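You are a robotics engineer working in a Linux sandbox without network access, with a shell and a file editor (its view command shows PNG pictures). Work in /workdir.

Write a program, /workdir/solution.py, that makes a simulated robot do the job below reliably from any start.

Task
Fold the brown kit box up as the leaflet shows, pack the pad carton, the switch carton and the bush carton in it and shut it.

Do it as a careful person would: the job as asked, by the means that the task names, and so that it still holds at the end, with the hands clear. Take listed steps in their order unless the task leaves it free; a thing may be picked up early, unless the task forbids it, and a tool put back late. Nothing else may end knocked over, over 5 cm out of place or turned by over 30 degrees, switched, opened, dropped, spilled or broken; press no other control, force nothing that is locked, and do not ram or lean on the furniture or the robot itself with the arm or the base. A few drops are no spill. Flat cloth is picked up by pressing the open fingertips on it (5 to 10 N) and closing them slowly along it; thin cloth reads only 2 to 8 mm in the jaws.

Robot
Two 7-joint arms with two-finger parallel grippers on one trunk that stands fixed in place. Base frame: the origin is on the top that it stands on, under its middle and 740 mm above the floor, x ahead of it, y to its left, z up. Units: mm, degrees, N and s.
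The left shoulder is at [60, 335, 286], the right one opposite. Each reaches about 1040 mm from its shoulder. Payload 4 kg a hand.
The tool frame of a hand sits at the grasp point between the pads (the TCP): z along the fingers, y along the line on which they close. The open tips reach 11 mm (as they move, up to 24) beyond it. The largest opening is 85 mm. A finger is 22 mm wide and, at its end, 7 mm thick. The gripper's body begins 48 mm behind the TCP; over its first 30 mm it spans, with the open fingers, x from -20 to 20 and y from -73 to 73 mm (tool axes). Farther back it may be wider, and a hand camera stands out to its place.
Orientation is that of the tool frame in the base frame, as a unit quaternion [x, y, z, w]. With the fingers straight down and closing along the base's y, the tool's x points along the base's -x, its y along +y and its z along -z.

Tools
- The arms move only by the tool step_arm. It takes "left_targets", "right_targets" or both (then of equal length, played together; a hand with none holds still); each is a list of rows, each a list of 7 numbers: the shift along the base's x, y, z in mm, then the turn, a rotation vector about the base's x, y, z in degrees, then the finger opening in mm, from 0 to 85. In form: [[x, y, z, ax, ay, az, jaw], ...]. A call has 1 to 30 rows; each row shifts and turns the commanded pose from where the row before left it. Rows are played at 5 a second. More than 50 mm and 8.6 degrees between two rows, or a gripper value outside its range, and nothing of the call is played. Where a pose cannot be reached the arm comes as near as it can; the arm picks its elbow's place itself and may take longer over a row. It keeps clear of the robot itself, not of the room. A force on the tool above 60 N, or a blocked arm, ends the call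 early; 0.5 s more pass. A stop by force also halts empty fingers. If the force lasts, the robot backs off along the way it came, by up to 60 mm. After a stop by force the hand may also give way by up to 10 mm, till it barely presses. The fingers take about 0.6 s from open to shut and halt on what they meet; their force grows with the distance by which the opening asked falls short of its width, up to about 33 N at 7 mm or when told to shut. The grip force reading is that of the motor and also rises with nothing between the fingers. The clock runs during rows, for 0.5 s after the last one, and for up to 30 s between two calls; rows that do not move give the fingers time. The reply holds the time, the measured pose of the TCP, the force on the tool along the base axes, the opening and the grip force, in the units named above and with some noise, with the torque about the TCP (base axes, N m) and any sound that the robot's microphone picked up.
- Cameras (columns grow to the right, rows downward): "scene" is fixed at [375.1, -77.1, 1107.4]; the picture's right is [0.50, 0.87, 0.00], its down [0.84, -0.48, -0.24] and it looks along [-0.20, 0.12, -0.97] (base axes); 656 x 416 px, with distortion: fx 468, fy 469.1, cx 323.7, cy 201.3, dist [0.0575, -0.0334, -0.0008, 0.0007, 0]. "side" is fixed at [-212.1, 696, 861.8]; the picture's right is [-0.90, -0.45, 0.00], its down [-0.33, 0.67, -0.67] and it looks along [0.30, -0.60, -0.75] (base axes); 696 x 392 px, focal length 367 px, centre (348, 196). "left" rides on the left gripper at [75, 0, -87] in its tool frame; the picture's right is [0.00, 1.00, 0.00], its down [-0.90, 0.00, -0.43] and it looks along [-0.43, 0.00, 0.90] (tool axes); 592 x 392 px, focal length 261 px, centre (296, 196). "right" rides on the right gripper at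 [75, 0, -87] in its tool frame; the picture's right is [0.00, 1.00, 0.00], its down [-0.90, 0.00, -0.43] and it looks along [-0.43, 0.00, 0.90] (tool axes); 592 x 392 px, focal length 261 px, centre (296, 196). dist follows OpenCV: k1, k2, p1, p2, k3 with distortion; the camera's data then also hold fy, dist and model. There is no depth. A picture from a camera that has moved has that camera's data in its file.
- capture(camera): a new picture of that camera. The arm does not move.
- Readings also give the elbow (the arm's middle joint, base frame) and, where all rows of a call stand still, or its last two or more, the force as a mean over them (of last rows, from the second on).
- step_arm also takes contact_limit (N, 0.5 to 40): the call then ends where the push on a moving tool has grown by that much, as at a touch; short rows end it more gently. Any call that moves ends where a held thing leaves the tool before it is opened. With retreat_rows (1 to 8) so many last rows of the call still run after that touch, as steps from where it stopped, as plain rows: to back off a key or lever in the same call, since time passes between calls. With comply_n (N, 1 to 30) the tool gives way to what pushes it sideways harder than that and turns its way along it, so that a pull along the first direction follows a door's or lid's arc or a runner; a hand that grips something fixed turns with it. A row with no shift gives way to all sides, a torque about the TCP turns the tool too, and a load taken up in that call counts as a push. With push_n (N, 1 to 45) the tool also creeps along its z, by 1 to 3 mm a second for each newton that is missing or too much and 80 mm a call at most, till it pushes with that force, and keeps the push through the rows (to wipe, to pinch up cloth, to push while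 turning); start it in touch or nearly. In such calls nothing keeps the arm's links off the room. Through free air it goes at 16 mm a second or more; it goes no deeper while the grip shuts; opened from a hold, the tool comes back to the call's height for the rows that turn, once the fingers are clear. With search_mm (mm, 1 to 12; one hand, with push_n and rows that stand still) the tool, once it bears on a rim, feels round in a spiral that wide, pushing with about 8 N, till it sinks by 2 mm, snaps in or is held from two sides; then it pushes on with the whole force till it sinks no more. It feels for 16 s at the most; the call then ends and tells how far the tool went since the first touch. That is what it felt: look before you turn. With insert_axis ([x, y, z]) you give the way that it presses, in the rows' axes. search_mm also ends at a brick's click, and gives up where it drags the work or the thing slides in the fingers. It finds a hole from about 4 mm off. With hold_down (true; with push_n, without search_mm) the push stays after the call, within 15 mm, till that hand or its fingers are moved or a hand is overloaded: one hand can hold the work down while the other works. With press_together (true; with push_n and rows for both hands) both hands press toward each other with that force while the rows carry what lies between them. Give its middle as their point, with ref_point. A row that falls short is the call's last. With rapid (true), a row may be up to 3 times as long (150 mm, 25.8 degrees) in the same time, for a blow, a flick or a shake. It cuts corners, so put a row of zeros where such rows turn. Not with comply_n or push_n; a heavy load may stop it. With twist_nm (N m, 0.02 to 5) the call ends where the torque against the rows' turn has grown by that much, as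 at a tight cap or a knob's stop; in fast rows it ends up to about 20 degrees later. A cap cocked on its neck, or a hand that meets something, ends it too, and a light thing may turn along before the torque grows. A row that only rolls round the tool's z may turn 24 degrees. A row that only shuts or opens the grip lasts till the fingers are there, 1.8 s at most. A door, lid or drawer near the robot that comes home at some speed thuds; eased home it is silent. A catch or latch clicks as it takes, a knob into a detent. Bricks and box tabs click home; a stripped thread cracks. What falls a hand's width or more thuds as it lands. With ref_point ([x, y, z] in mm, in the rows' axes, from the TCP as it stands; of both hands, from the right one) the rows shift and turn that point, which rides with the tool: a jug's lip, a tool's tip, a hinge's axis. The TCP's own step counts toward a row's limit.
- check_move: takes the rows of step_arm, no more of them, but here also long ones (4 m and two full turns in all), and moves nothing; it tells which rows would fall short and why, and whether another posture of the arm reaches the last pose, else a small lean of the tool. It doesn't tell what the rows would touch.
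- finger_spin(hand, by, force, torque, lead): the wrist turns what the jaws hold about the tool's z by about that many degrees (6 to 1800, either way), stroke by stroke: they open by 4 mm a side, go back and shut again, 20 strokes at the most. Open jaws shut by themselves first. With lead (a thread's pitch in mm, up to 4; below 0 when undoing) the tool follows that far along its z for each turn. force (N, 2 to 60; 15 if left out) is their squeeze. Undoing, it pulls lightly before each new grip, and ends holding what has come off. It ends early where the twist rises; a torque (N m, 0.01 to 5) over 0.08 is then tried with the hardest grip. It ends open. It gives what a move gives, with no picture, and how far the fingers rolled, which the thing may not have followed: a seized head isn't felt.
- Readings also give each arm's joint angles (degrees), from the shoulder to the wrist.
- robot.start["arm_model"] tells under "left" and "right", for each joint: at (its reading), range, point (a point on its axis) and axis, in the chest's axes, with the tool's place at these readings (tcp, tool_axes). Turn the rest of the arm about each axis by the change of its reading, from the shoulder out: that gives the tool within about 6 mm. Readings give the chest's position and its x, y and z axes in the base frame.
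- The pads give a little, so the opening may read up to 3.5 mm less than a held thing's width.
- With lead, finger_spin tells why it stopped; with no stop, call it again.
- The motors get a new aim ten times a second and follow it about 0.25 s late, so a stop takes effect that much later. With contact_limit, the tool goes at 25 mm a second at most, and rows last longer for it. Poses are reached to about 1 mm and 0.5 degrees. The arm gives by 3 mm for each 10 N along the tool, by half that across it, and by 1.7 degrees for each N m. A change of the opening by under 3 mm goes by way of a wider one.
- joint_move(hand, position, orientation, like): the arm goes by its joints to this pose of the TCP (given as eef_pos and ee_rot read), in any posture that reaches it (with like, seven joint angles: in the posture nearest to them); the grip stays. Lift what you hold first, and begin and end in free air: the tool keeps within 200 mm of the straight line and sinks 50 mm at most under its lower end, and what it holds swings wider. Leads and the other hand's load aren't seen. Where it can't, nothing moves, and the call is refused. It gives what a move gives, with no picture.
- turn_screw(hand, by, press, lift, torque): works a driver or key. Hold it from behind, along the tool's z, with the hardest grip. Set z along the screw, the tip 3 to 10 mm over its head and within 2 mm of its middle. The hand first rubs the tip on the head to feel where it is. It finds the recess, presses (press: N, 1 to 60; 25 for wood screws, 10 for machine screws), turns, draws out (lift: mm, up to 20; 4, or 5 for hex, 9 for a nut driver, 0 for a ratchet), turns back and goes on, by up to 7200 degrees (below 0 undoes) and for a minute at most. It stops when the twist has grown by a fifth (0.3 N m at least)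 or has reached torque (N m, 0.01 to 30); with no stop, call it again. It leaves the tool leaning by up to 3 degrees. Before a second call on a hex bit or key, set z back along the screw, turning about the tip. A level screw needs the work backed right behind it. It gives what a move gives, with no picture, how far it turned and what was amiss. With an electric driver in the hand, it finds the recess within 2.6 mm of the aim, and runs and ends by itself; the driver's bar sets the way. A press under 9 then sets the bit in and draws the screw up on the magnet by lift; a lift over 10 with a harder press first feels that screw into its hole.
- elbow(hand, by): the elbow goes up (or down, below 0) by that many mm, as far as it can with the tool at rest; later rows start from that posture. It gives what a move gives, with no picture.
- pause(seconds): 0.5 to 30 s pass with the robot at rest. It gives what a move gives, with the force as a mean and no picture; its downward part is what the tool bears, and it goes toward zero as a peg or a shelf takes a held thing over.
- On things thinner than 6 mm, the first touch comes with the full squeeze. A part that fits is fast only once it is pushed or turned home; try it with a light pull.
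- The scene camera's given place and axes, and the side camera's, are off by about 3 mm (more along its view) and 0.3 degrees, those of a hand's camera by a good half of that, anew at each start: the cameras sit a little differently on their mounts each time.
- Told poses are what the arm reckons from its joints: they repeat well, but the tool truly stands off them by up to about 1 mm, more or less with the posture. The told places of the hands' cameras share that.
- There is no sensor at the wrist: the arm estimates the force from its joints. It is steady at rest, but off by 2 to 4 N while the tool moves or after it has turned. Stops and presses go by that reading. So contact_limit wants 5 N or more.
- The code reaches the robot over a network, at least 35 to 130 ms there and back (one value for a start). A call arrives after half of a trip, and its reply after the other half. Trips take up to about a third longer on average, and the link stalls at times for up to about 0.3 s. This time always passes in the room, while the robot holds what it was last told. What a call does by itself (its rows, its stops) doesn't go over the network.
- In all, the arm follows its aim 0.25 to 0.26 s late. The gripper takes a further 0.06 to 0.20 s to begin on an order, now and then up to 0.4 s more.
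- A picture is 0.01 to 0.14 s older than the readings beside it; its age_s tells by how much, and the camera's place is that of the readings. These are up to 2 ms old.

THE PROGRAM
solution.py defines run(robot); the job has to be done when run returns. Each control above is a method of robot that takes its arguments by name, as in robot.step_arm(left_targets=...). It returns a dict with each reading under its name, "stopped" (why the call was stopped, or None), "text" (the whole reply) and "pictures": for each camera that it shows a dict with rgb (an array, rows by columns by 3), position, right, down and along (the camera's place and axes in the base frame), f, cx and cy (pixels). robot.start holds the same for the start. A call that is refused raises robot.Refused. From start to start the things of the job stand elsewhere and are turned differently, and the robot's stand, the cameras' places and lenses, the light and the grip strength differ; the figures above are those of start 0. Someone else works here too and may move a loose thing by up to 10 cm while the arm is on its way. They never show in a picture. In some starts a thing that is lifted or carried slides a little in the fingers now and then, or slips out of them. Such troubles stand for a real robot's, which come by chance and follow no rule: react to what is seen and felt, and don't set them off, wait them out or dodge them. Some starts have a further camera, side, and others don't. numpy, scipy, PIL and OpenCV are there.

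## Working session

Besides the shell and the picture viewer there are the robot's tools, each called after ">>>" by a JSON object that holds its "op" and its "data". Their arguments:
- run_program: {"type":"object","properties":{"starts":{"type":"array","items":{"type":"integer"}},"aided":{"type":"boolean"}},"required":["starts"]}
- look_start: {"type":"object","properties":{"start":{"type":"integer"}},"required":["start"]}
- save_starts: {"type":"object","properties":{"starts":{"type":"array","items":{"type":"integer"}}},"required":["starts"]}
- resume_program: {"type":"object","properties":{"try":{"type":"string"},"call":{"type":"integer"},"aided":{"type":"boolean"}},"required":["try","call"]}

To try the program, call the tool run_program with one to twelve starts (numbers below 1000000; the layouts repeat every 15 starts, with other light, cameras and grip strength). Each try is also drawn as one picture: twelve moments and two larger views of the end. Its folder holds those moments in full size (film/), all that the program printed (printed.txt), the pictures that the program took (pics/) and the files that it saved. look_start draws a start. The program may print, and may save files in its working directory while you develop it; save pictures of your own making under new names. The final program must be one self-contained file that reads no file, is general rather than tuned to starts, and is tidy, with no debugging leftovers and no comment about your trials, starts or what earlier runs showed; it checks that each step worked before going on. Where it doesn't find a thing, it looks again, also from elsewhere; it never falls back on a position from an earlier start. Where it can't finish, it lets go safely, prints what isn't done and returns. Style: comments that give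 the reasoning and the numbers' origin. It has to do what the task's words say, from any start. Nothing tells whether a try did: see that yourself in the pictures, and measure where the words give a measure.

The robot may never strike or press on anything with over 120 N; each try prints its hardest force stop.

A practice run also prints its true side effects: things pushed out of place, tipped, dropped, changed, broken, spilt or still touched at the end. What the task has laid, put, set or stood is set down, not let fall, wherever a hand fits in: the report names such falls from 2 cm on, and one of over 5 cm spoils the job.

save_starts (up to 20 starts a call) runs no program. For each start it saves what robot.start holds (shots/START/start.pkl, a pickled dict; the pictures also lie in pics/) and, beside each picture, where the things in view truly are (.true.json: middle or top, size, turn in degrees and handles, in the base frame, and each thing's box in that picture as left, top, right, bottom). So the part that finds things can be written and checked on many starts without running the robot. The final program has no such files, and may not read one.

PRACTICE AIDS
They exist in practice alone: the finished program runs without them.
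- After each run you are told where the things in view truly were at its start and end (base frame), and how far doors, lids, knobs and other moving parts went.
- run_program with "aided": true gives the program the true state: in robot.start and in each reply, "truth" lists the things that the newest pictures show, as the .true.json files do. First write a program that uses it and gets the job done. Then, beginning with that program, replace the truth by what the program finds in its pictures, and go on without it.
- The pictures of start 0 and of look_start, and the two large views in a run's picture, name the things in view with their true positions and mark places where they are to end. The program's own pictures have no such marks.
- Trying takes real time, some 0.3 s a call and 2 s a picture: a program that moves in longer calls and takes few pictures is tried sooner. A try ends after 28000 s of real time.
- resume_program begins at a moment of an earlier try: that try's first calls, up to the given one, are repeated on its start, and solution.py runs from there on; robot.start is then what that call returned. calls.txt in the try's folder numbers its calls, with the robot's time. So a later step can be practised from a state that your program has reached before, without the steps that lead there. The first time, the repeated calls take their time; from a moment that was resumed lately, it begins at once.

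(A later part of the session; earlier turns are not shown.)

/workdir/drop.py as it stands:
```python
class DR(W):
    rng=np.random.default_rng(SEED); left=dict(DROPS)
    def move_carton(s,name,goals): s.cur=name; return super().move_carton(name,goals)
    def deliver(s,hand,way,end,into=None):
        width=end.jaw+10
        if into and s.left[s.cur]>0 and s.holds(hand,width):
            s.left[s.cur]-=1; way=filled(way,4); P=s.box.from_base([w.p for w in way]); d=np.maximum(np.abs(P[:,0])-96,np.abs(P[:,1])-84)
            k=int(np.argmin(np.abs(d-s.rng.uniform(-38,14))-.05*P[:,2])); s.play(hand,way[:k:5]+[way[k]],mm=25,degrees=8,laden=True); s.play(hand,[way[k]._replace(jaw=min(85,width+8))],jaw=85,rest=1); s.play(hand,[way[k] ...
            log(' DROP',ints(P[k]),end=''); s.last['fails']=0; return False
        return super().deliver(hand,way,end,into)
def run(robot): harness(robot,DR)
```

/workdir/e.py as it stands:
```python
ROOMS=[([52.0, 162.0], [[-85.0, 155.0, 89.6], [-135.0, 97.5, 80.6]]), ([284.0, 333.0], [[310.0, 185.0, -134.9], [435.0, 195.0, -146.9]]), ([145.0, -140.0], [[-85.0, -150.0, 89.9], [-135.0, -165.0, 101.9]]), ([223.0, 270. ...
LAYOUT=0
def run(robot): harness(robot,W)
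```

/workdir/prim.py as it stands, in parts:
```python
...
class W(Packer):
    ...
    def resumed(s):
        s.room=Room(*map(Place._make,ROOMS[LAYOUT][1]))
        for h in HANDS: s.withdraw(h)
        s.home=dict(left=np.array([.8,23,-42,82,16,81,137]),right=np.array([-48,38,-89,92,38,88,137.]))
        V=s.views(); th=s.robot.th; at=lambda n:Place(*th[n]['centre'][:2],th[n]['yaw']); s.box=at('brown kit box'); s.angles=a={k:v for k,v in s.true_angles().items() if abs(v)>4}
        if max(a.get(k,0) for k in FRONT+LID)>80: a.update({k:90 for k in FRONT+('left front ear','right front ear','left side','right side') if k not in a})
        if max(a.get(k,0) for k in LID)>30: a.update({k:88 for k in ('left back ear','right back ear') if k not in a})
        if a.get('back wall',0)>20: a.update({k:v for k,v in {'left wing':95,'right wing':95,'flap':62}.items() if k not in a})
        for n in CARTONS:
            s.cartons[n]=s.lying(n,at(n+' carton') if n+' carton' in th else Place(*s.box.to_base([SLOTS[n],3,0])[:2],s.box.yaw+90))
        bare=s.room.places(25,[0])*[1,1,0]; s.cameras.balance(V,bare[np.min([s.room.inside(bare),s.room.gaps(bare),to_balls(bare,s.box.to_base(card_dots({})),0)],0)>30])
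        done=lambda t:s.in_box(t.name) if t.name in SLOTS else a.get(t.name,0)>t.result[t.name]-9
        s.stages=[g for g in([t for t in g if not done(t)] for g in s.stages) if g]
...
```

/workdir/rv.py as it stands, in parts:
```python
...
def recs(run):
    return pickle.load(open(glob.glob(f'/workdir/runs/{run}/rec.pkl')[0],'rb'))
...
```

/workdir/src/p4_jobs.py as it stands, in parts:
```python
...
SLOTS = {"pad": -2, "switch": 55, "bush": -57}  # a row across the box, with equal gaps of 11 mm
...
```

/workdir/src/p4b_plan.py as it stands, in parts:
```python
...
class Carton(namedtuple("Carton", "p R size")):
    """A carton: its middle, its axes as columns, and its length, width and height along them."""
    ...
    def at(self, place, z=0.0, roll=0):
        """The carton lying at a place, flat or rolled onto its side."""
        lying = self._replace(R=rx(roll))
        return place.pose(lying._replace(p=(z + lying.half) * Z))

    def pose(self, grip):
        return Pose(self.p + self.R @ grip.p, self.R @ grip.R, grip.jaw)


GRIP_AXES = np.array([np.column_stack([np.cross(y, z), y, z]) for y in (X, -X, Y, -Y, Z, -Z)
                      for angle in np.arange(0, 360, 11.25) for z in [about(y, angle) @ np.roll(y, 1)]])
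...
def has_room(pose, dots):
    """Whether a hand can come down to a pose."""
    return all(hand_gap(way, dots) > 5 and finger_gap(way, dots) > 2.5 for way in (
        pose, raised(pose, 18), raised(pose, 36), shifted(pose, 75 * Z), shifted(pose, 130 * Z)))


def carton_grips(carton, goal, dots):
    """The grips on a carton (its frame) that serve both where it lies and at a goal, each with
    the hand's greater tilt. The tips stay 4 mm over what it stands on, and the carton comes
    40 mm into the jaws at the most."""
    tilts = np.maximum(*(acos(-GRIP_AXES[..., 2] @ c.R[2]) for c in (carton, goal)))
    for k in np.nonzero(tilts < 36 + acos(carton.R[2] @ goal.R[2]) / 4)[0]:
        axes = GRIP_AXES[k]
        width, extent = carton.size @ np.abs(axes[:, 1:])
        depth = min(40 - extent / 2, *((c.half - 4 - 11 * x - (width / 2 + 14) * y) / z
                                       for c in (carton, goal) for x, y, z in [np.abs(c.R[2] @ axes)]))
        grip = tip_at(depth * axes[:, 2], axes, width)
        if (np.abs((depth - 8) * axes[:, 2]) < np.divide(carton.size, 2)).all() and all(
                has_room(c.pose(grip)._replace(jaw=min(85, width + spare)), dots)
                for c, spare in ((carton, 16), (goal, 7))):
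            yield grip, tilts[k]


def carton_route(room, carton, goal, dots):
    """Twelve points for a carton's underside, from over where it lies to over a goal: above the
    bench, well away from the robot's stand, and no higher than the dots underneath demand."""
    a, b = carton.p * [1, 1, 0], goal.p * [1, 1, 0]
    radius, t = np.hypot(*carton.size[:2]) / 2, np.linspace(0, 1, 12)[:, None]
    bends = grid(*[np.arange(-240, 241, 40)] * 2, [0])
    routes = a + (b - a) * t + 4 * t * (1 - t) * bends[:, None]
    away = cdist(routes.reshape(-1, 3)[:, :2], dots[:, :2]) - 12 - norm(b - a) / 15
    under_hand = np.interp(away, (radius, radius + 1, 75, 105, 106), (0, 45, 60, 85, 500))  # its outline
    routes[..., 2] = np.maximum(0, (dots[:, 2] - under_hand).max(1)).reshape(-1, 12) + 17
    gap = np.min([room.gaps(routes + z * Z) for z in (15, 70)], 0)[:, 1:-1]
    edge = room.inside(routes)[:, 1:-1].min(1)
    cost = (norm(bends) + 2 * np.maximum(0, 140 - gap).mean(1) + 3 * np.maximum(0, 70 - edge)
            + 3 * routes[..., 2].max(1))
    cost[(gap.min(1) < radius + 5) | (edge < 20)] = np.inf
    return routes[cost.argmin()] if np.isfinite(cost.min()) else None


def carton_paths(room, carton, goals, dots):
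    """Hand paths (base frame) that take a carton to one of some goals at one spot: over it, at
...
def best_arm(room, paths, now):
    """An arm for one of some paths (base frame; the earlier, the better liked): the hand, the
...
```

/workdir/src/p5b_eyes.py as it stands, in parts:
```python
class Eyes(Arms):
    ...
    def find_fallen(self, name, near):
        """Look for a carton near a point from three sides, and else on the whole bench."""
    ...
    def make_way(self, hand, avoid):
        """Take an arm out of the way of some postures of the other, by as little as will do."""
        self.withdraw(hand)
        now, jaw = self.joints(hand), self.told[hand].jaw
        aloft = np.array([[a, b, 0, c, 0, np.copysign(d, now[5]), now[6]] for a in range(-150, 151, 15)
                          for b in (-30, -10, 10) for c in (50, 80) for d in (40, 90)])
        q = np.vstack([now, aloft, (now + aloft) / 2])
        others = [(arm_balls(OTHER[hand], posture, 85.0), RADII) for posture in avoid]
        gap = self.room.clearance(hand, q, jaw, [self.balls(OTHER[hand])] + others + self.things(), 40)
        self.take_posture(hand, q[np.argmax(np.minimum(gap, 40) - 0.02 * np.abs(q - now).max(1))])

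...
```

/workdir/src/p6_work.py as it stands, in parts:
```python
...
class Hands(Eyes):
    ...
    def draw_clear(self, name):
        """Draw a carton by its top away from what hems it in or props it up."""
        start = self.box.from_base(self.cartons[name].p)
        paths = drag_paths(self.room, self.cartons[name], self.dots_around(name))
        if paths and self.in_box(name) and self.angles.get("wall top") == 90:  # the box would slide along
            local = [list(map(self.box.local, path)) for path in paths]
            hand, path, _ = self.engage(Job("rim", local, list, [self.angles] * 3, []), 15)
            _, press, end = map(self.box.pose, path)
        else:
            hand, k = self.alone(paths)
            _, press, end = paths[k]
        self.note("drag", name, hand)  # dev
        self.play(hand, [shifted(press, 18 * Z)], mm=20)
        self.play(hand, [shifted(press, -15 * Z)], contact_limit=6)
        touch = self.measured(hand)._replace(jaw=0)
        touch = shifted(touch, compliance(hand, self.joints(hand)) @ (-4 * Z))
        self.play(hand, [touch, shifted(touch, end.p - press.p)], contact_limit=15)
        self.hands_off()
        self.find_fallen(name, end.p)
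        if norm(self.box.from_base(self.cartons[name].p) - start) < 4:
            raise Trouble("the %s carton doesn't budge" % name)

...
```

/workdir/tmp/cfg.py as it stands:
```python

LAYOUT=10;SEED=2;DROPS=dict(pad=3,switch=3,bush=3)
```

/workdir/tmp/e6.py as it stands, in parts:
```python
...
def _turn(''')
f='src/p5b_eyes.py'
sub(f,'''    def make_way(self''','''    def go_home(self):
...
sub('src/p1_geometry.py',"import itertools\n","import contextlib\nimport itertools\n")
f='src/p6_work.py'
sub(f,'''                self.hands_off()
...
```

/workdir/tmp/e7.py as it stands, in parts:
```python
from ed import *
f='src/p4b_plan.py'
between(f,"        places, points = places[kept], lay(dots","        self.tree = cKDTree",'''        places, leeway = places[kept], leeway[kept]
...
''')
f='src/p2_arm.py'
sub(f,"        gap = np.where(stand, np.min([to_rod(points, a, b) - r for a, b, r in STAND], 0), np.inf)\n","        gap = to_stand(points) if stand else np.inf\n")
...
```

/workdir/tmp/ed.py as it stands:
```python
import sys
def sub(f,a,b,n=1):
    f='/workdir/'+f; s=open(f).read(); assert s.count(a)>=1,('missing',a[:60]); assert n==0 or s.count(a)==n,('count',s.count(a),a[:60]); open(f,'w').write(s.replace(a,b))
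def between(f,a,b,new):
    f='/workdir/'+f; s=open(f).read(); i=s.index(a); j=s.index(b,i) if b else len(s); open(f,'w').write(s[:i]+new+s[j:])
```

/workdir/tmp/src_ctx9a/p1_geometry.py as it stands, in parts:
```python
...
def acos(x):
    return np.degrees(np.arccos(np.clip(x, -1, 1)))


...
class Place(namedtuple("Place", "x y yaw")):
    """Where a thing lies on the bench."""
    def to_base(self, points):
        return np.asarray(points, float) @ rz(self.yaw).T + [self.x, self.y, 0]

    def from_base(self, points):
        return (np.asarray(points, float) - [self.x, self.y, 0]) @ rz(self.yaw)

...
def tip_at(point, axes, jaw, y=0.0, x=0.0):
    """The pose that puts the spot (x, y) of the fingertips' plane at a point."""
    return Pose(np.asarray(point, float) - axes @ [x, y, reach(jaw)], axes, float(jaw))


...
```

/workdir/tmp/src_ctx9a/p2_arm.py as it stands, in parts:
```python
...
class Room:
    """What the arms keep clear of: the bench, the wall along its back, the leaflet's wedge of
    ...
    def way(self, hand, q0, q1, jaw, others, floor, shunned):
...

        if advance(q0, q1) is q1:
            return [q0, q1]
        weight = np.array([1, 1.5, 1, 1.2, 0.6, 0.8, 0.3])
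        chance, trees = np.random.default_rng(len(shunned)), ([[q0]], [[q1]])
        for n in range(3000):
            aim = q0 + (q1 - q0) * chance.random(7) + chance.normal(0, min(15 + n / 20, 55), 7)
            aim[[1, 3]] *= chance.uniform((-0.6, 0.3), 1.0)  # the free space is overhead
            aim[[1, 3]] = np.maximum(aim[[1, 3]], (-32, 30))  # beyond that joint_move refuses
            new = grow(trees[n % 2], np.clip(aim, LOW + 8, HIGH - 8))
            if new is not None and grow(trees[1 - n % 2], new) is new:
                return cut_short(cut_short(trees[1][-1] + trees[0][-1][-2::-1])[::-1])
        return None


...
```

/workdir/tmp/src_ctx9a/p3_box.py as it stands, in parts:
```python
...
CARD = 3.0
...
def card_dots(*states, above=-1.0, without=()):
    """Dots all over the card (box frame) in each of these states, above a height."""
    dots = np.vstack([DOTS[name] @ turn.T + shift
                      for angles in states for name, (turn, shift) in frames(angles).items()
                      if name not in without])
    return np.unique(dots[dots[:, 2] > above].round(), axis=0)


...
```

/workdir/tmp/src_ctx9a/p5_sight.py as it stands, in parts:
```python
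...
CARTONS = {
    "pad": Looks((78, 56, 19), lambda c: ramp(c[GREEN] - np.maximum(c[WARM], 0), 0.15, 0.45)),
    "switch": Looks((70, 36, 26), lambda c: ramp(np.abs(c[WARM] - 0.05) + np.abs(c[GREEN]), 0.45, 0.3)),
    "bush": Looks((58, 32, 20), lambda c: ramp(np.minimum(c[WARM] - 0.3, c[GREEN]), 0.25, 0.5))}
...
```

View /workdir/tmp/a.jpg

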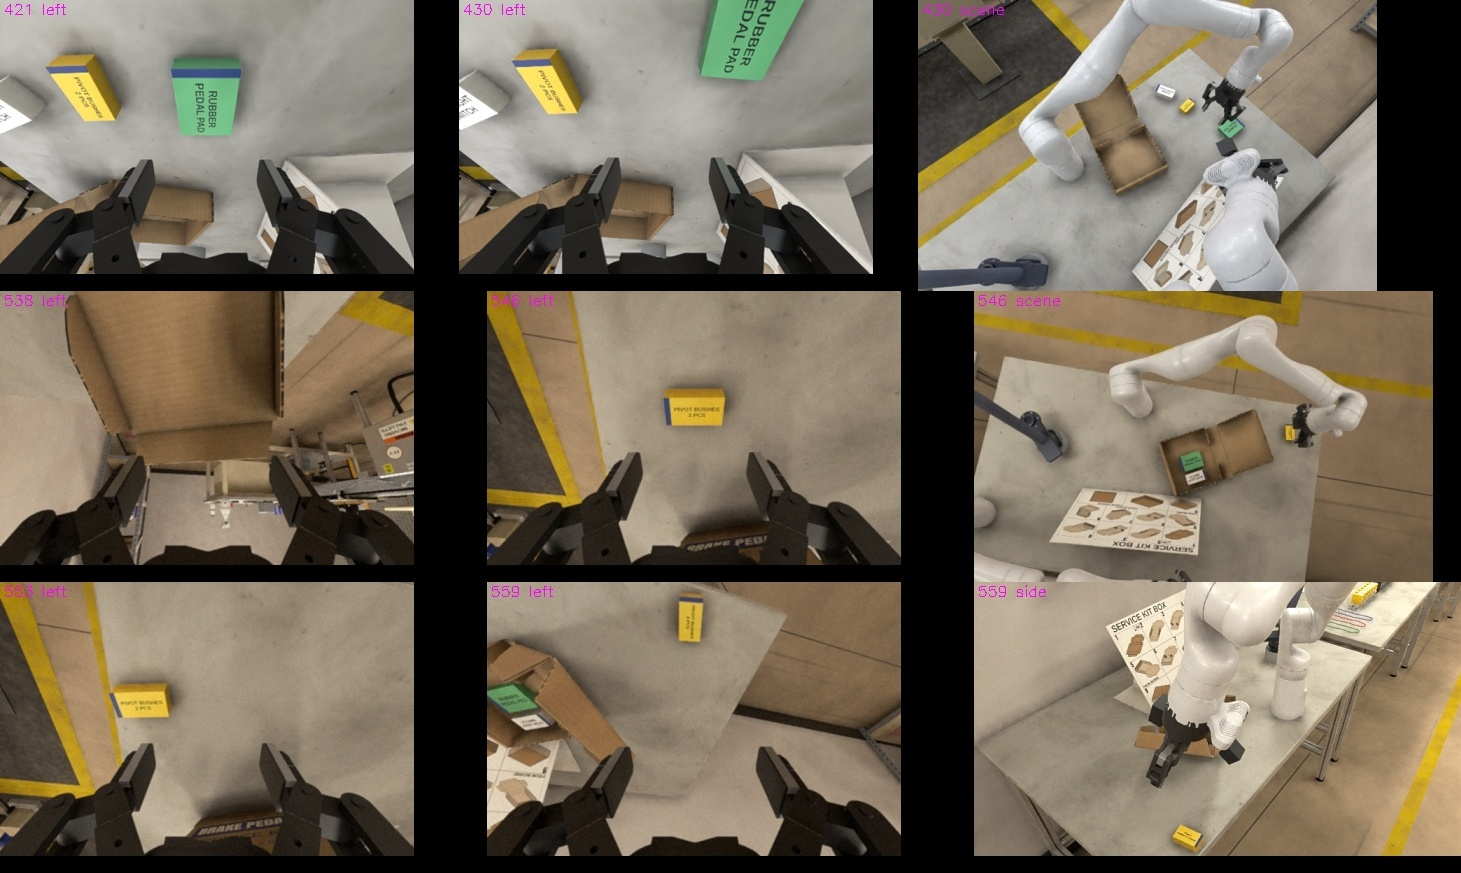

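```bash
cd /workdir; cp solution.py tmp/solution_046.py; echo "LAYOUT=10;SEED=2;DROPS=dict(pad=3,switch=3,bush=2);MAXCALLS=800" > tmp/cfg.py; ./build prim.py e.py tmp/cfg.py drop.py
```

```text
(no output)
```

>>> {"op": "resume_program", "data": {"try": "041_start40", "call": 502, "aided": true}}

```text
start 40: the program ran to its end; ended at 1821 s after 509 calls; force stops 0; side effects: kit pad was dropped, not set down; kit switch was dropped, not set down; pad carton was let fall 9 cm into its place; switch carton was let fall 6 cm into its place; picture: runs/047_start40/film.png
truly, at the start (base frame, mm): brown kit box middle [55.0, 159.0, 2.0], turned 3.0 degrees; pad carton middle [79.0, -111.0, 10.0], turned -3.0 degrees; brown kit box inside top [55.0, 161.0, 3.0], turned 3.0 degrees; switch carton middle [156.0, -178.0, 13.0], turned -178.0 degrees; bush carton middle [215.0, -42.0, 10.0], turned -39.0 degrees; brown kit box right back ear middle [172.0, 278.0, 2.0], turned to 0.0 degrees (shut 90.0, open 0.0); brown kit box right lid wing middle [156.0, 390.0, 2.0], turned to 0.0 degrees (shut 90.0, open 0.0); brown kit box right side middle [178.0, 166.0, 2.0], turned to 0.0 degrees (shut 90.0, open 0.0); brown kit box right front ear middle [184.0, 54.0, 2.0], turned to -0.0 degrees (shut 90.0, open 0.0)
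truly, at the end (base frame, mm): brown kit box middle [215.0, -10.0, 2.0], turned -50.0 degrees; pad carton middle [215.0, -8.0, 13.0], turned 40.0 degrees; brown kit box inside top [216.0, -9.0, 3.0], turned -50.0 degrees; switch carton middle [248.0, -66.0, 21.0], turned 53.0 degrees; bush carton middle [-278.0, -275.0, 10.0], turned 7.0 degrees; brown kit box left side middle [152.0, 64.0, 28.0], turned to 89.4 degrees (shut 90.0, open 0.0); brown kit box left back ear middle [237.0, 96.0, 28.0], turned to 86.1 degrees (shut 90.0, open 0.0); brown kit box wall top middle [151.0, -64.0, 55.0], turned to 89.1 degrees (shut 90.0, open 0.0); brown kit box left lid wing middle [304.0, 182.0, 93.0], turned to 95.6 degrees (shut 90.0, open 0.0); brown kit box inner wall middle [154.0, -62.0, 29.0], turned to 90.1 degrees (shut 90.0, open 0.0); brown kit box front wall middle [148.0, -66.0, 28.0], turned to 89.5 degrees (shut 90.0, open 0.0); brown kit box back wall middle [298.0, 60.0, 16.0], turned to 33.1 degrees (shut 90.0, open 0.0); brown kit box right back ear middle [323.0, -7.0, 28.0], turned to 86.8 degrees (shut 90.0, open 0.0); brown kit box lid middle [368.0, 119.0, 74.0], turned to -1.3 degrees (shut 90.0, open 0.0); brown kit box right side middle [277.0, -84.0, 28.0], turned to 89.5 degrees (shut 90.0, open 0.0); brown kit box right lid wing middle [420.0, 45.0, 93.0], turned to 95.8 degrees (shut 90.0, open 0.0)
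truly, parts that move: brown kit box right back ear turns from 90 (shut) to 0 (open) degrees: 0 at the start, -65.8 to 150.5 on the way, 86.8 at the end; brown kit box right lid wing turns from 90 (shut) to 0 (open) degrees: 0 at the start, -0.7 to 164.8 on the way, 95.8 at the end; brown kit box right side turns from 90 (shut) to 0 (open) degrees: 0 at the start, 0 to 157.1 on the way, 89.5 at the end; brown kit box right front ear turns from 90 (shut) to 0 (open) degrees: -0 at the start, -65.9 to 147.1 on the way, 89.6 at the end; brown kit box back wall turns from 90 (shut) to 0 (open) degrees: -0 at the start, -0.2 to 90.5 on the way, 33.1 at the end; brown kit box left side turns from 90 (shut) to 0 (open) degrees: 0 at the start, 0 to 157.9 on the way, 89.4 at the end; brown kit box left back ear turns from 90 (shut) to 0 (open) degrees: 0 at the start, -68.2 to 149.2 on the way, 86.1 at the end; brown kit box front wall turns from 90 (shut) to 0 (open) degrees: -0 at the start, -0.1 to 90.6 on the way, 89.5 at the end
Trying again, as the pad carton didn't get to its place.
Trying again, as the pad carton didn't get to its place.
Trying again, as the pad carton didn't get to its place.
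Trying again, as the switch carton didn't get to its place.
Trying again, as the switch carton doesn't budge.
Trying again, as the switch carton doesn't budge.
Trying again, as the switch carton doesn't budge.
Trying again, as the switch carton doesn't budge.
Trying again, as the switch carton doesn't budge.
Trying again, as the switch carton doesn't budge.
Trying again, as the switch carton doesn't budge.
Trying again, as the switch carton doesn't budge.
```

```bash
cd /workdir; ./lg 1 | cut -c1-330
```

```text
== 047_start40
 -> inwa=90 frwa=90 wato=90 fl=61 lefrea=90 rifrea=90 lesi=89 risi=90 lebaea=87 ribaea=87 bawa=39 lewi=96
#14 t800 pa [117,-115,-59]  C pad l [119,-112,31] -> riwi=96 DROP [-24,-59,98] LOOK#50 LOOK#58 FALLEN#58 pad [-22,-44,44,42] true [-22,-46,41,41]
#58 RETRY the pad carton didn't get to its place
#58 t866 pa [115,-118,-59]  C pad l [116,-115,31] DROP [-21,-37,121] LOOK#92 HOPOFF right [43,-32,3,46,-1,66,-31] [26,-31,14,46,-30,70,-18] [39,7,-26,76,20,94,24] LOOK#103 FALLEN#103 pad [-5,-44,38,48] true [-4,-46,37,45]
#103 RETRY the pad carton didn't get to its place
#103 t942 pa [115,-117,-59]  C pad l [117,-114,31] DROP [52,-2,124] LOOK#131 FALLEN#131 pad [45,-13,15,4] true [44,-13,13,0]
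#131 RETRY the pad carton didn't get to its place
#131 t992 pa [114,-115,-59]  (bush#131 [-6,-5,-1] ) (ERR bush [-6,-1,0] ) DRAG pad l LOOK#149 LOOK#155 (box [-3,9,0] ) FALLEN#155 pad [36,-8,15,2] true [36,-9,13,0] DRAG pad l LOOK#173 LOOK#180 FALLEN#180 pad [12,-3,14,2] true [12,-3,13,0] C pad l [113,-103,31]
#204 t1152 sw [112,-106,-59]  C switch l [142,-152,31] DROP [44,-49,92] LOOK#235 LOOK#247 FALLEN#247 switch [70,-37,24,90] true [72,-37,21,90]
#247 RETRY the switch carton didn't get to its place
#247 t1217 sw [112,-106,-60]  (ERR bush [-8,-1,0] ) DRAG switch l LOOK#267 REFUSED right [70,-28,21,92,-58,104,4] [35,-32,37,104,-84,109,11] [54,23,-1,60,-8,86,-61] LOOK#281 (box [7,6,1] ) -> bawa=36 FALLEN#281 switch [70,-36,23,89] true [72,-37,21,90]
#281 RETRY the switch carton doesn't budge
#281 t1301 sw [119,-101,-58]  (ERR bush [-8,0,0] ) DRAG switch l LOOK#306 LOOK#317 FALLEN#317 switch [66,-20,23,90] true [67,-22,21,90] DRAG switch l LOOK#334 LOOK#340 (box [7,6,1] ) FALLEN#340 switch [64,-10,23,90] true [65,-10,21,90] DRAG switch l LOOK#356 LOOK#362 (box [8,8,2] ) FALLEN#362 switch [64,-10,23,89] true [65,-10,2
#362 RETRY the switch carton doesn't budge
#362 t1486 sw [137,-84,-55]  (ERR bush [-8,-1,0] ) DRAG switch l LOOK#380 LOOK#386 (box [10,9,1] ) FALLEN#386 switch [63,-9,23,89] true [65,-9,21,90]
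#386 RETRY the switch carton doesn't budge
#386 t1539 sw [148,-75,-54]  (ERR bush [-8,-1,0] ) DRAG switch l LOOK#404 LOOK#410 (box [13,12,1] ) -> bawa=34 FALLEN#410 switch [64,-9,23,89] true [64,-9,21,90]
#410 RETRY the switch carton doesn't budge
#410 MOVE [160,-63,-53] [183,-80,-3] (ERR bush [-8,-1,0] ) DRAG switch l LOOK#427 LOOK#435 (box [11,11,0] ) FALLEN#435 switch [64,-8,24,89] true [65,-9,21,90]
#435 RETRY the switch carton doesn't budge
#435 MOVE [171,-52,-52] [181,-60,-2] (ERR bush [-8,-1,0] ) DRAG switch l LOOK#452 LOOK#458 (box [12,13,1] ) FALLEN#458 switch [64,-8,24,89] true [64,-10,21,90]
#458 RETRY the switch carton doesn't budge
#458 MOVE [183,-40,-51] [187,-40,-1] (ERR bush [-8,-1,0] ) DRAG switch l LOOK#474 LOOK#481 (box [11,11,1] ) FALLEN#481 switch [66,-9,23,89] true [65,-10,21,90]
#481 RETRY the switch carton doesn't budge
#481 MOVE [194,-28,-50] [195,-20,0] (ERR bush [-7,-1,0] ) DRAG switch r LOOK#500 LOOK#509 (box [19,19,1] ) FALLEN#509 switch [65,-9,24,90] true [66,-10,21,90]
#509 RETRY the switch carton doesn't budge
FAILED enough
```

```bash
cd /workdir && cat > tmp/e1.py <<'EOF'
import sys; sys.path.insert(0,'/workdir')
from ed import *
sub('src/p6_work.py','''self.angles.get("wall top") == 90''','''self.angles.get("wall top", 0) > 80''')
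between('src/p4b_plan.py','def carton_grips','def carton_route','''def carton_grips(carton, goal, dots):
    """The grips on a carton (its frame) that serve both where it lies and at a goal, each with
    the hand's greater tilt. The tips stay 4 mm over what it stands on. The carton comes 40 mm
    into the jaws at the most, and just 12 mm where the hand has no room for more."""
    tilts = np.maximum(*(acos(-GRIP_AXES[..., 2] @ c.R[2]) for c in (carton, goal)))
    for k in np.nonzero(tilts < 36 + acos(carton.R[2] @ goal.R[2]) / 4)[0]:
        axes = GRIP_AXES[k]
        width, extent = carton.size @ np.abs(axes[:, 1:])
        surface = -0.5 / (np.abs(axes[:, 2]) / carton.size).max()
        deepest = min(40 - extent / 2, *((c.half - 4 - 11 * x - (width / 2 + 14) * y) / z
                                         for c in (carton, goal) for x, y, z in [np.abs(c.R[2] @ axes)]))
        for depth in [deepest] * int(deepest > surface + 8) + [surface + 12] * int(deepest > surface + 14):
            grip = tip_at(depth * axes[:, 2], axes, width)
            if all(has_room(c.pose(grip)._replace(jaw=min(85, width + spare)), dots)
                   for c, spare in ((carton, 16), (goal, 7))):
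                yield grip, tilts[k] + 15 * (depth < deepest)
                break


''')
sub('src/p4b_plan.py','''each with
    the hand's greater tilt. The tips''','''each with
    how awkward it is (degrees of tilt). The tips''')
EOF
python3 tmp/e1.py; cat pv.py | head -20; cat > tmp/t.py <<'EOF'
import sys; sys.path.insert(0,'/workdir')
from rv import *
import time
R=recs('047_start40')
room=Room(Place(-80.0, 200.0, 90.0),Place(-150.0, 105.0, 99.0))
for r in R:
    if r['kind']!='fallen': continue
    name=r['args'][0]; box=Place(*r['box'])
    # the next record holds the fitted carton
    nx=[q for q in R if q['n']>=r['n'] and q is not r and q['kind']=='box'][-1:] 
    i=[k for k,q in enumerate(R) if q is r][0]
    if i+1>=len(R): break
    C={k:Carton(*v) for k,v in R[i+1]['cartons'].items()}; c=C[name]
    dots=np.vstack([box.to_base(card_dots(r['angles']))]+[v.dots for k,v in C.items() if k!=name])
    out=[]
    for roll in (0,90):
        g=box.pose(c.at(Place(SLOTS[name],3,90),CARD,roll)); t=time.time()
        P,_=carton_paths(room,c,[g],dots); b=best_arm(room,P,dict(left=np.zeros(7),right=np.zeros(7)))
        out+=[len(P),bool(b)]
    print(r['n'],name,box.from_base(c.p).round(),out,len(list(carton_grips(c,c,dots))))
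EOF
./py tmp/t.py
```

```text
import glob,sys,time,pickle,json,os
for f in sorted(glob.glob('/workdir/src/p*.py')): exec(compile(open(f).read(),f,'exec'))
from lay import truth
from vis import sheet,rect
STARTS=sorted(int(x) for x in os.listdir('/workdir/shots'))
def start(i,cams=None):
    s=pickle.load(open(f'/workdir/shots/{i}/start.pkl','rb')); b=robot_balls(s); V={}
    for k,p in s['pictures'].items():
        if cams is None or k in cams: V[k]=View(k,p,b); V[k].pic=p
    return s,V
def canvas(v):
    im=v.pic['rgb'][...,::-1].copy(); m=np.isnan(v.colours[...,0]); im[m]=im[m]*.6+[80,0,0]; return im
def dots(im,v,P,c=(0,0,255),r=1):
    for x,y in v.pixels(np.asarray(P,float)).reshape(-1,2):
        if abs(x)<2e3 and abs(y)<2e3: cv2.circle(im,(int(x*16),int(y*16)),int(r*16),c,-1,cv2.LINE_AA,4)
58 pad [-22. -44.  44.] [20, True, 0, False] 12
103 pad [ -5. -44.  38.] [21, True, 0, False] 12
131 pad [ 45. -13.  12.] [0, False, 0, False] 0
155 pad [36. -8. 12.] [8, True, 0, False] 2
180 pad [12. -3. 12.] [14, True, 0, False] 22
247 switch [ 70. -37.  24.] [0, False, 0, False] 0
281 switch [ 70. -36.  23.] [0, False, 0, False] 0
317 switch [ 66. -20.  23.] [0, False, 24, True] 6
340 switch [ 64. -10.  23.] [0, False, 32, True] 8
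362 switch [ 64. -10.  23.] [0, False, 32, True] 8
386 switch [63. -9. 23.] [0, False, 32, True] 8
410 switch [64. -9. 23.] [0, False, 32, True] 8
435 switch [64. -8. 24.] [0, False, 36, True] 8
458 switch [64. -8. 24.] [0, False, 32, True] 8
481 switch [66. -9. 23.] [0, False, 32, True] 8
```

```bash
cd /workdir && cat > tmp/e1.py <<'EOF'
import sys; sys.path.insert(0,'/workdir')
from ed import *
sub('prim.py',"""        done=lambda t:""","""        [s.find_fallen(n,s.cartons[n].p) for n in CARTONS if th.get(n+' carton',{}).get('tilt',0)>10]
        done=lambda t:""")
EOF
python3 tmp/e1.py; echo "LAYOUT=10;SEED=5;DROPS=dict(pad=0,switch=0,bush=3);MAXCALLS=600;MAXFAIL=5" > tmp/cfg.py; ./build prim.py e.py tmp/cfg.py drop.py; grep -n "" runs/047_start40/calls.txt | sed -n '1,3p;247p;749p'; wc -l runs/047_start40/calls.txt
```

```text
1:1 1.1 s pause
2:2 1.1 s capture
3:3 1.2 s capture
247:247 410.1 s capture
749:749 1217.8 s capture
1010 runs/047_start40/calls.txt
```

>>> {"op": "resume_program", "data": {"try": "047_start40", "call": 748, "aided": true}}

```text
start 40: the program ran to its end; ended at 1950 s after 415 calls; force stops 0; side effects: kit switch was dropped, not set down; kit pad was dropped, not set down; pad carton was let fall 9 cm into its place; switch carton was let fall 6 cm into its place; picture: runs/048_start40/film.png
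truly, at the start (base frame, mm): brown kit box middle [55.0, 159.0, 2.0], turned 3.0 degrees; pad carton middle [79.0, -111.0, 10.0], turned -3.0 degrees; brown kit box inside top [55.0, 161.0, 3.0], turned 3.0 degrees; switch carton middle [156.0, -178.0, 13.0], turned -178.0 degrees; bush carton middle [215.0, -42.0, 10.0], turned -39.0 degrees; brown kit box right back ear middle [172.0, 278.0, 2.0], turned to 0.0 degrees (shut 90.0, open 0.0); brown kit box right lid wing middle [156.0, 390.0, 2.0], turned to 0.0 degrees (shut 90.0, open 0.0); brown kit box right side middle [178.0, 166.0, 2.0], turned to 0.0 degrees (shut 90.0, open 0.0); brown kit box right front ear middle [184.0, 54.0, 2.0], turned to -0.0 degrees (shut 90.0, open 0.0)
truly, at the end (base frame, mm): brown kit box middle [101.0, -141.0, 2.0], turned -78.0 degrees; brown kit box right back ear middle [196.0, -190.0, 28.0], turned to 89.5 degrees (shut 90.0, open 0.0); brown kit box back wall middle [186.0, -123.0, 28.0], turned to 87.7 degrees (shut 90.0, open 0.0); brown kit box right lid wing middle [123.0, -229.0, 32.0], turned to 95.4 degrees (shut 90.0, open 0.0); brown kit box right side middle [121.0, -236.0, 28.0], turned to 89.6 degrees (shut 90.0, open 0.0)
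truly, parts that move: brown kit box right back ear turns from 90 (shut) to 0 (open) degrees: 0 at the start, 0 to 90 on the way, 89.5 at the end; brown kit box right lid wing turns from 90 (shut) to 0 (open) degrees: 0 at the start, 0 to 96.1 on the way, 95.4 at the end; brown kit box right side turns from 90 (shut) to 0 (open) degrees: 0 at the start, 0 to 89.8 on the way, 89.6 at the end; brown kit box right front ear turns from 90 (shut) to 0 (open) degrees: -0 at the start, -0 to 89.6 on the way, 89.6 at the end; brown kit box inner wall turns from 90 (shut) to 0 (open) degrees: 89.5 at the start, 89.5 to 90.6 on the way, 90.6 at the end; brown kit box front wall turns from 90 (shut) to 0 (open) degrees: 89.5 at the start, 89.4 to 90.3 on the way, 89.5 at the end; brown kit box wall top turns from 90 (shut) to 0 (open) degrees: 89.7 at the start, 88.6 to 89.7 on the way, 88.6 at the end; brown kit box lid flap turns from 90 (shut) to 0 (open) degrees: 60.6 at the start, 60.4 to 110.4 on the way, 86.4 at the end
Trying again, as the bush carton didn't get to its place.
Trying again, as the bush carton didn't get to its place.
Trying again, as the bush carton didn't get to its place.
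```

```bash
cd /workdir; ./lg 1 | sed 's/(ERR bush[^)]*)//g; s/ LOOK#[0-9]*//g' | cut -c1-520
```

```text
== 048_start40
 -> fl=61 wato=90 frwa=90 inwa=90 riwi=96 lewi=96 lesi=89 risi=90 bawa=37 lebaea=86 ribaea=87 FALLEN#26 switch [71,-37,24,88] true [71,-38,21,90]
#26 MOVE [114,-107,-60] [107,-140,282]l23 h62 0.8 DRAG switch l HOPOFF right [130,-32,-41,49,-167,-90,16] [-22,20,124,52,-130,-99,-1] [43,52,-44,86,10,59,-83] REFUSED right [-22,20,124,52,-130,-99,-1] [9,14,82,65,-111,-82,2] [43,52,-44,86,10,59,-83] -> rifrea=90 FALLEN#80 switch [57,-11,23,88] true [58,-13,21,90] -> lefrea=90
#98 t1417 bu [104,-139,-79]  C bush r [-155,-250,97] C bush l [95,-83,12] DROP [-22,-88,115] FALLEN#154 bush [5,-157,11,1] true [6,-157,10,180]
#154 RETRY the bush carton didn't get to its place
#154 t1497 bu [105,-139,-78]  C bush l [96,-83,12] DROP [-22,-89,99] FALLEN#192 bush [-26,-111,18,88] true [-25,-111,16,90]
#192 RETRY the bush carton didn't get to its place
#192 t1558 bu [106,-138,-78]  C bush l [170,75,131] FALLEN#224 bush [-196,105,10,1] true [-24,-111,16,90] C bush l [97,-81,12] DROP [-85,27,97] FALLEN#263 bush [-65,41,24,85] true [-65,40,19,90]
#263 RETRY the bush carton didn't get to its place
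#263 t1674 bu [106,-139,-78] r72 h64 1.0 DRAG bush r FALLEN#306 bush [-59,18,21,88] true [-58,18,19,90] C bush l [170,75,-34] FALLEN#337 bush [-196,104,10,0] true [-195,104,10,180] C bush r [97,-82,12]
#363 t1855 li [106,-139,-78] l0 h2 0.6 | wings F[3,3,1] -> li=54 bawa=90 lebaea=90 ribaea=90 | stop F[2,3,0] -> li=65 | flap F[-3,-2,8] -> fl=106 li=70 bawa=86 | down F[-3,-1,30] -> fl=110 li=79 | in F[0,5,9] | shut F[1,2,2] -> fl=86 li=93 g88
DONE t1950
```

```bash
cd /workdir && cat runs/03[6-9]*/log.txt runs/04*/log.txt | sed 's/, /,/g' | grep -oE "(HOPOFF|REFUSED) [a-z]+ \[[^]]*\] \[[^]]*\]" | sort | uniq -c | sort -k2,2 -k1,1nr | awk '{print $1,$2,substr($3,1,1),$4,$5}' | head -70
```

```text
1 HOPOFF l [157,-58,23,50,-160,-76,7] [132,-27,104,52,-78,100,-134]
1 HOPOFF r [130,-32,-41,49,-167,-90,16] [-22,20,124,52,-130,-99,-1]
1 HOPOFF r [43,-32,3,46,-1,66,-31] [26,-31,14,46,-30,70,-18]
4 REFUSED r [22,38,-54,115,29,53,-104] [40,43,-55,107,30,56,-74]
4 REFUSED r [99,29,-14,46,-2,77,19] [102,11,-1,61,4,60,11]
1 REFUSED l [76,-2,-2,47,10,72,32] [75,10,0,50,0,40,40]
1 REFUSED r [-22,20,124,52,-130,-99,-1] [9,14,82,65,-111,-82,2]
1 REFUSED r [1,36,-60,123,33,53,-139] [40,43,-55,107,30,56,-74]
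1 REFUSED r [137,-29,35,41,-4,87,-42] [145,-47,36,40,23,81,-63]
1 REFUSED r [137,-29,35,41,-4,87,-42] [152,-65,36,39,50,74,-84]
1 REFUSED r [51,61,-40,52,35,77,-104] [58,39,-59,20,38,33,-55]
1 REFUSED r [70,-28,21,92,-58,104,4] [35,-32,37,104,-84,109,11]
1 REFUSED r [70,6,4,41,10,103,31] [98,23,-30,20,-2,88,21]
1 REFUSED r [75,27,15,79,10,38,-131] [107,17,6,46,-12,39,-136]
1 REFUSED r [86,14,-10,30,3,96,26] [98,23,-30,20,-2,88,21]
1 REFUSED r [91,22,10,63,-1,38,-134] [107,17,6,46,-12,39,-136]
1 REFUSED r [98,20,5,54,-4,39,-137] [107,17,6,46,-12,39,-136]
1 REFUSED r [98,47,-23,30,-9,94,28] [102,11,-1,61,4,60,11]
```

```bash
cd /workdir && cat > tmp/e1.py <<'EOF'
import sys; sys.path.insert(0,'/workdir')
from ed import *
sub('src/p2_arm.py',"(-32, 30))  # beyond that joint_move refuses","(-27, 30))  # beyond that joint_move balks")
sub('src/p5b_eyes.py',"for b in (-30, -10, 10)","for b in (-27, -10, 10)")
EOF
python3 tmp/e1.py; ./mm 0 1 2 3 4 5 6 7 8 9 10 11 12 13 14 > tmp/mm.txt 2>&1; cat tmp/mm.txt
```

```text
Still running in the background as job /tmp/bash_jobs.1000/54b3fd76ab13 (pid 9914).
```

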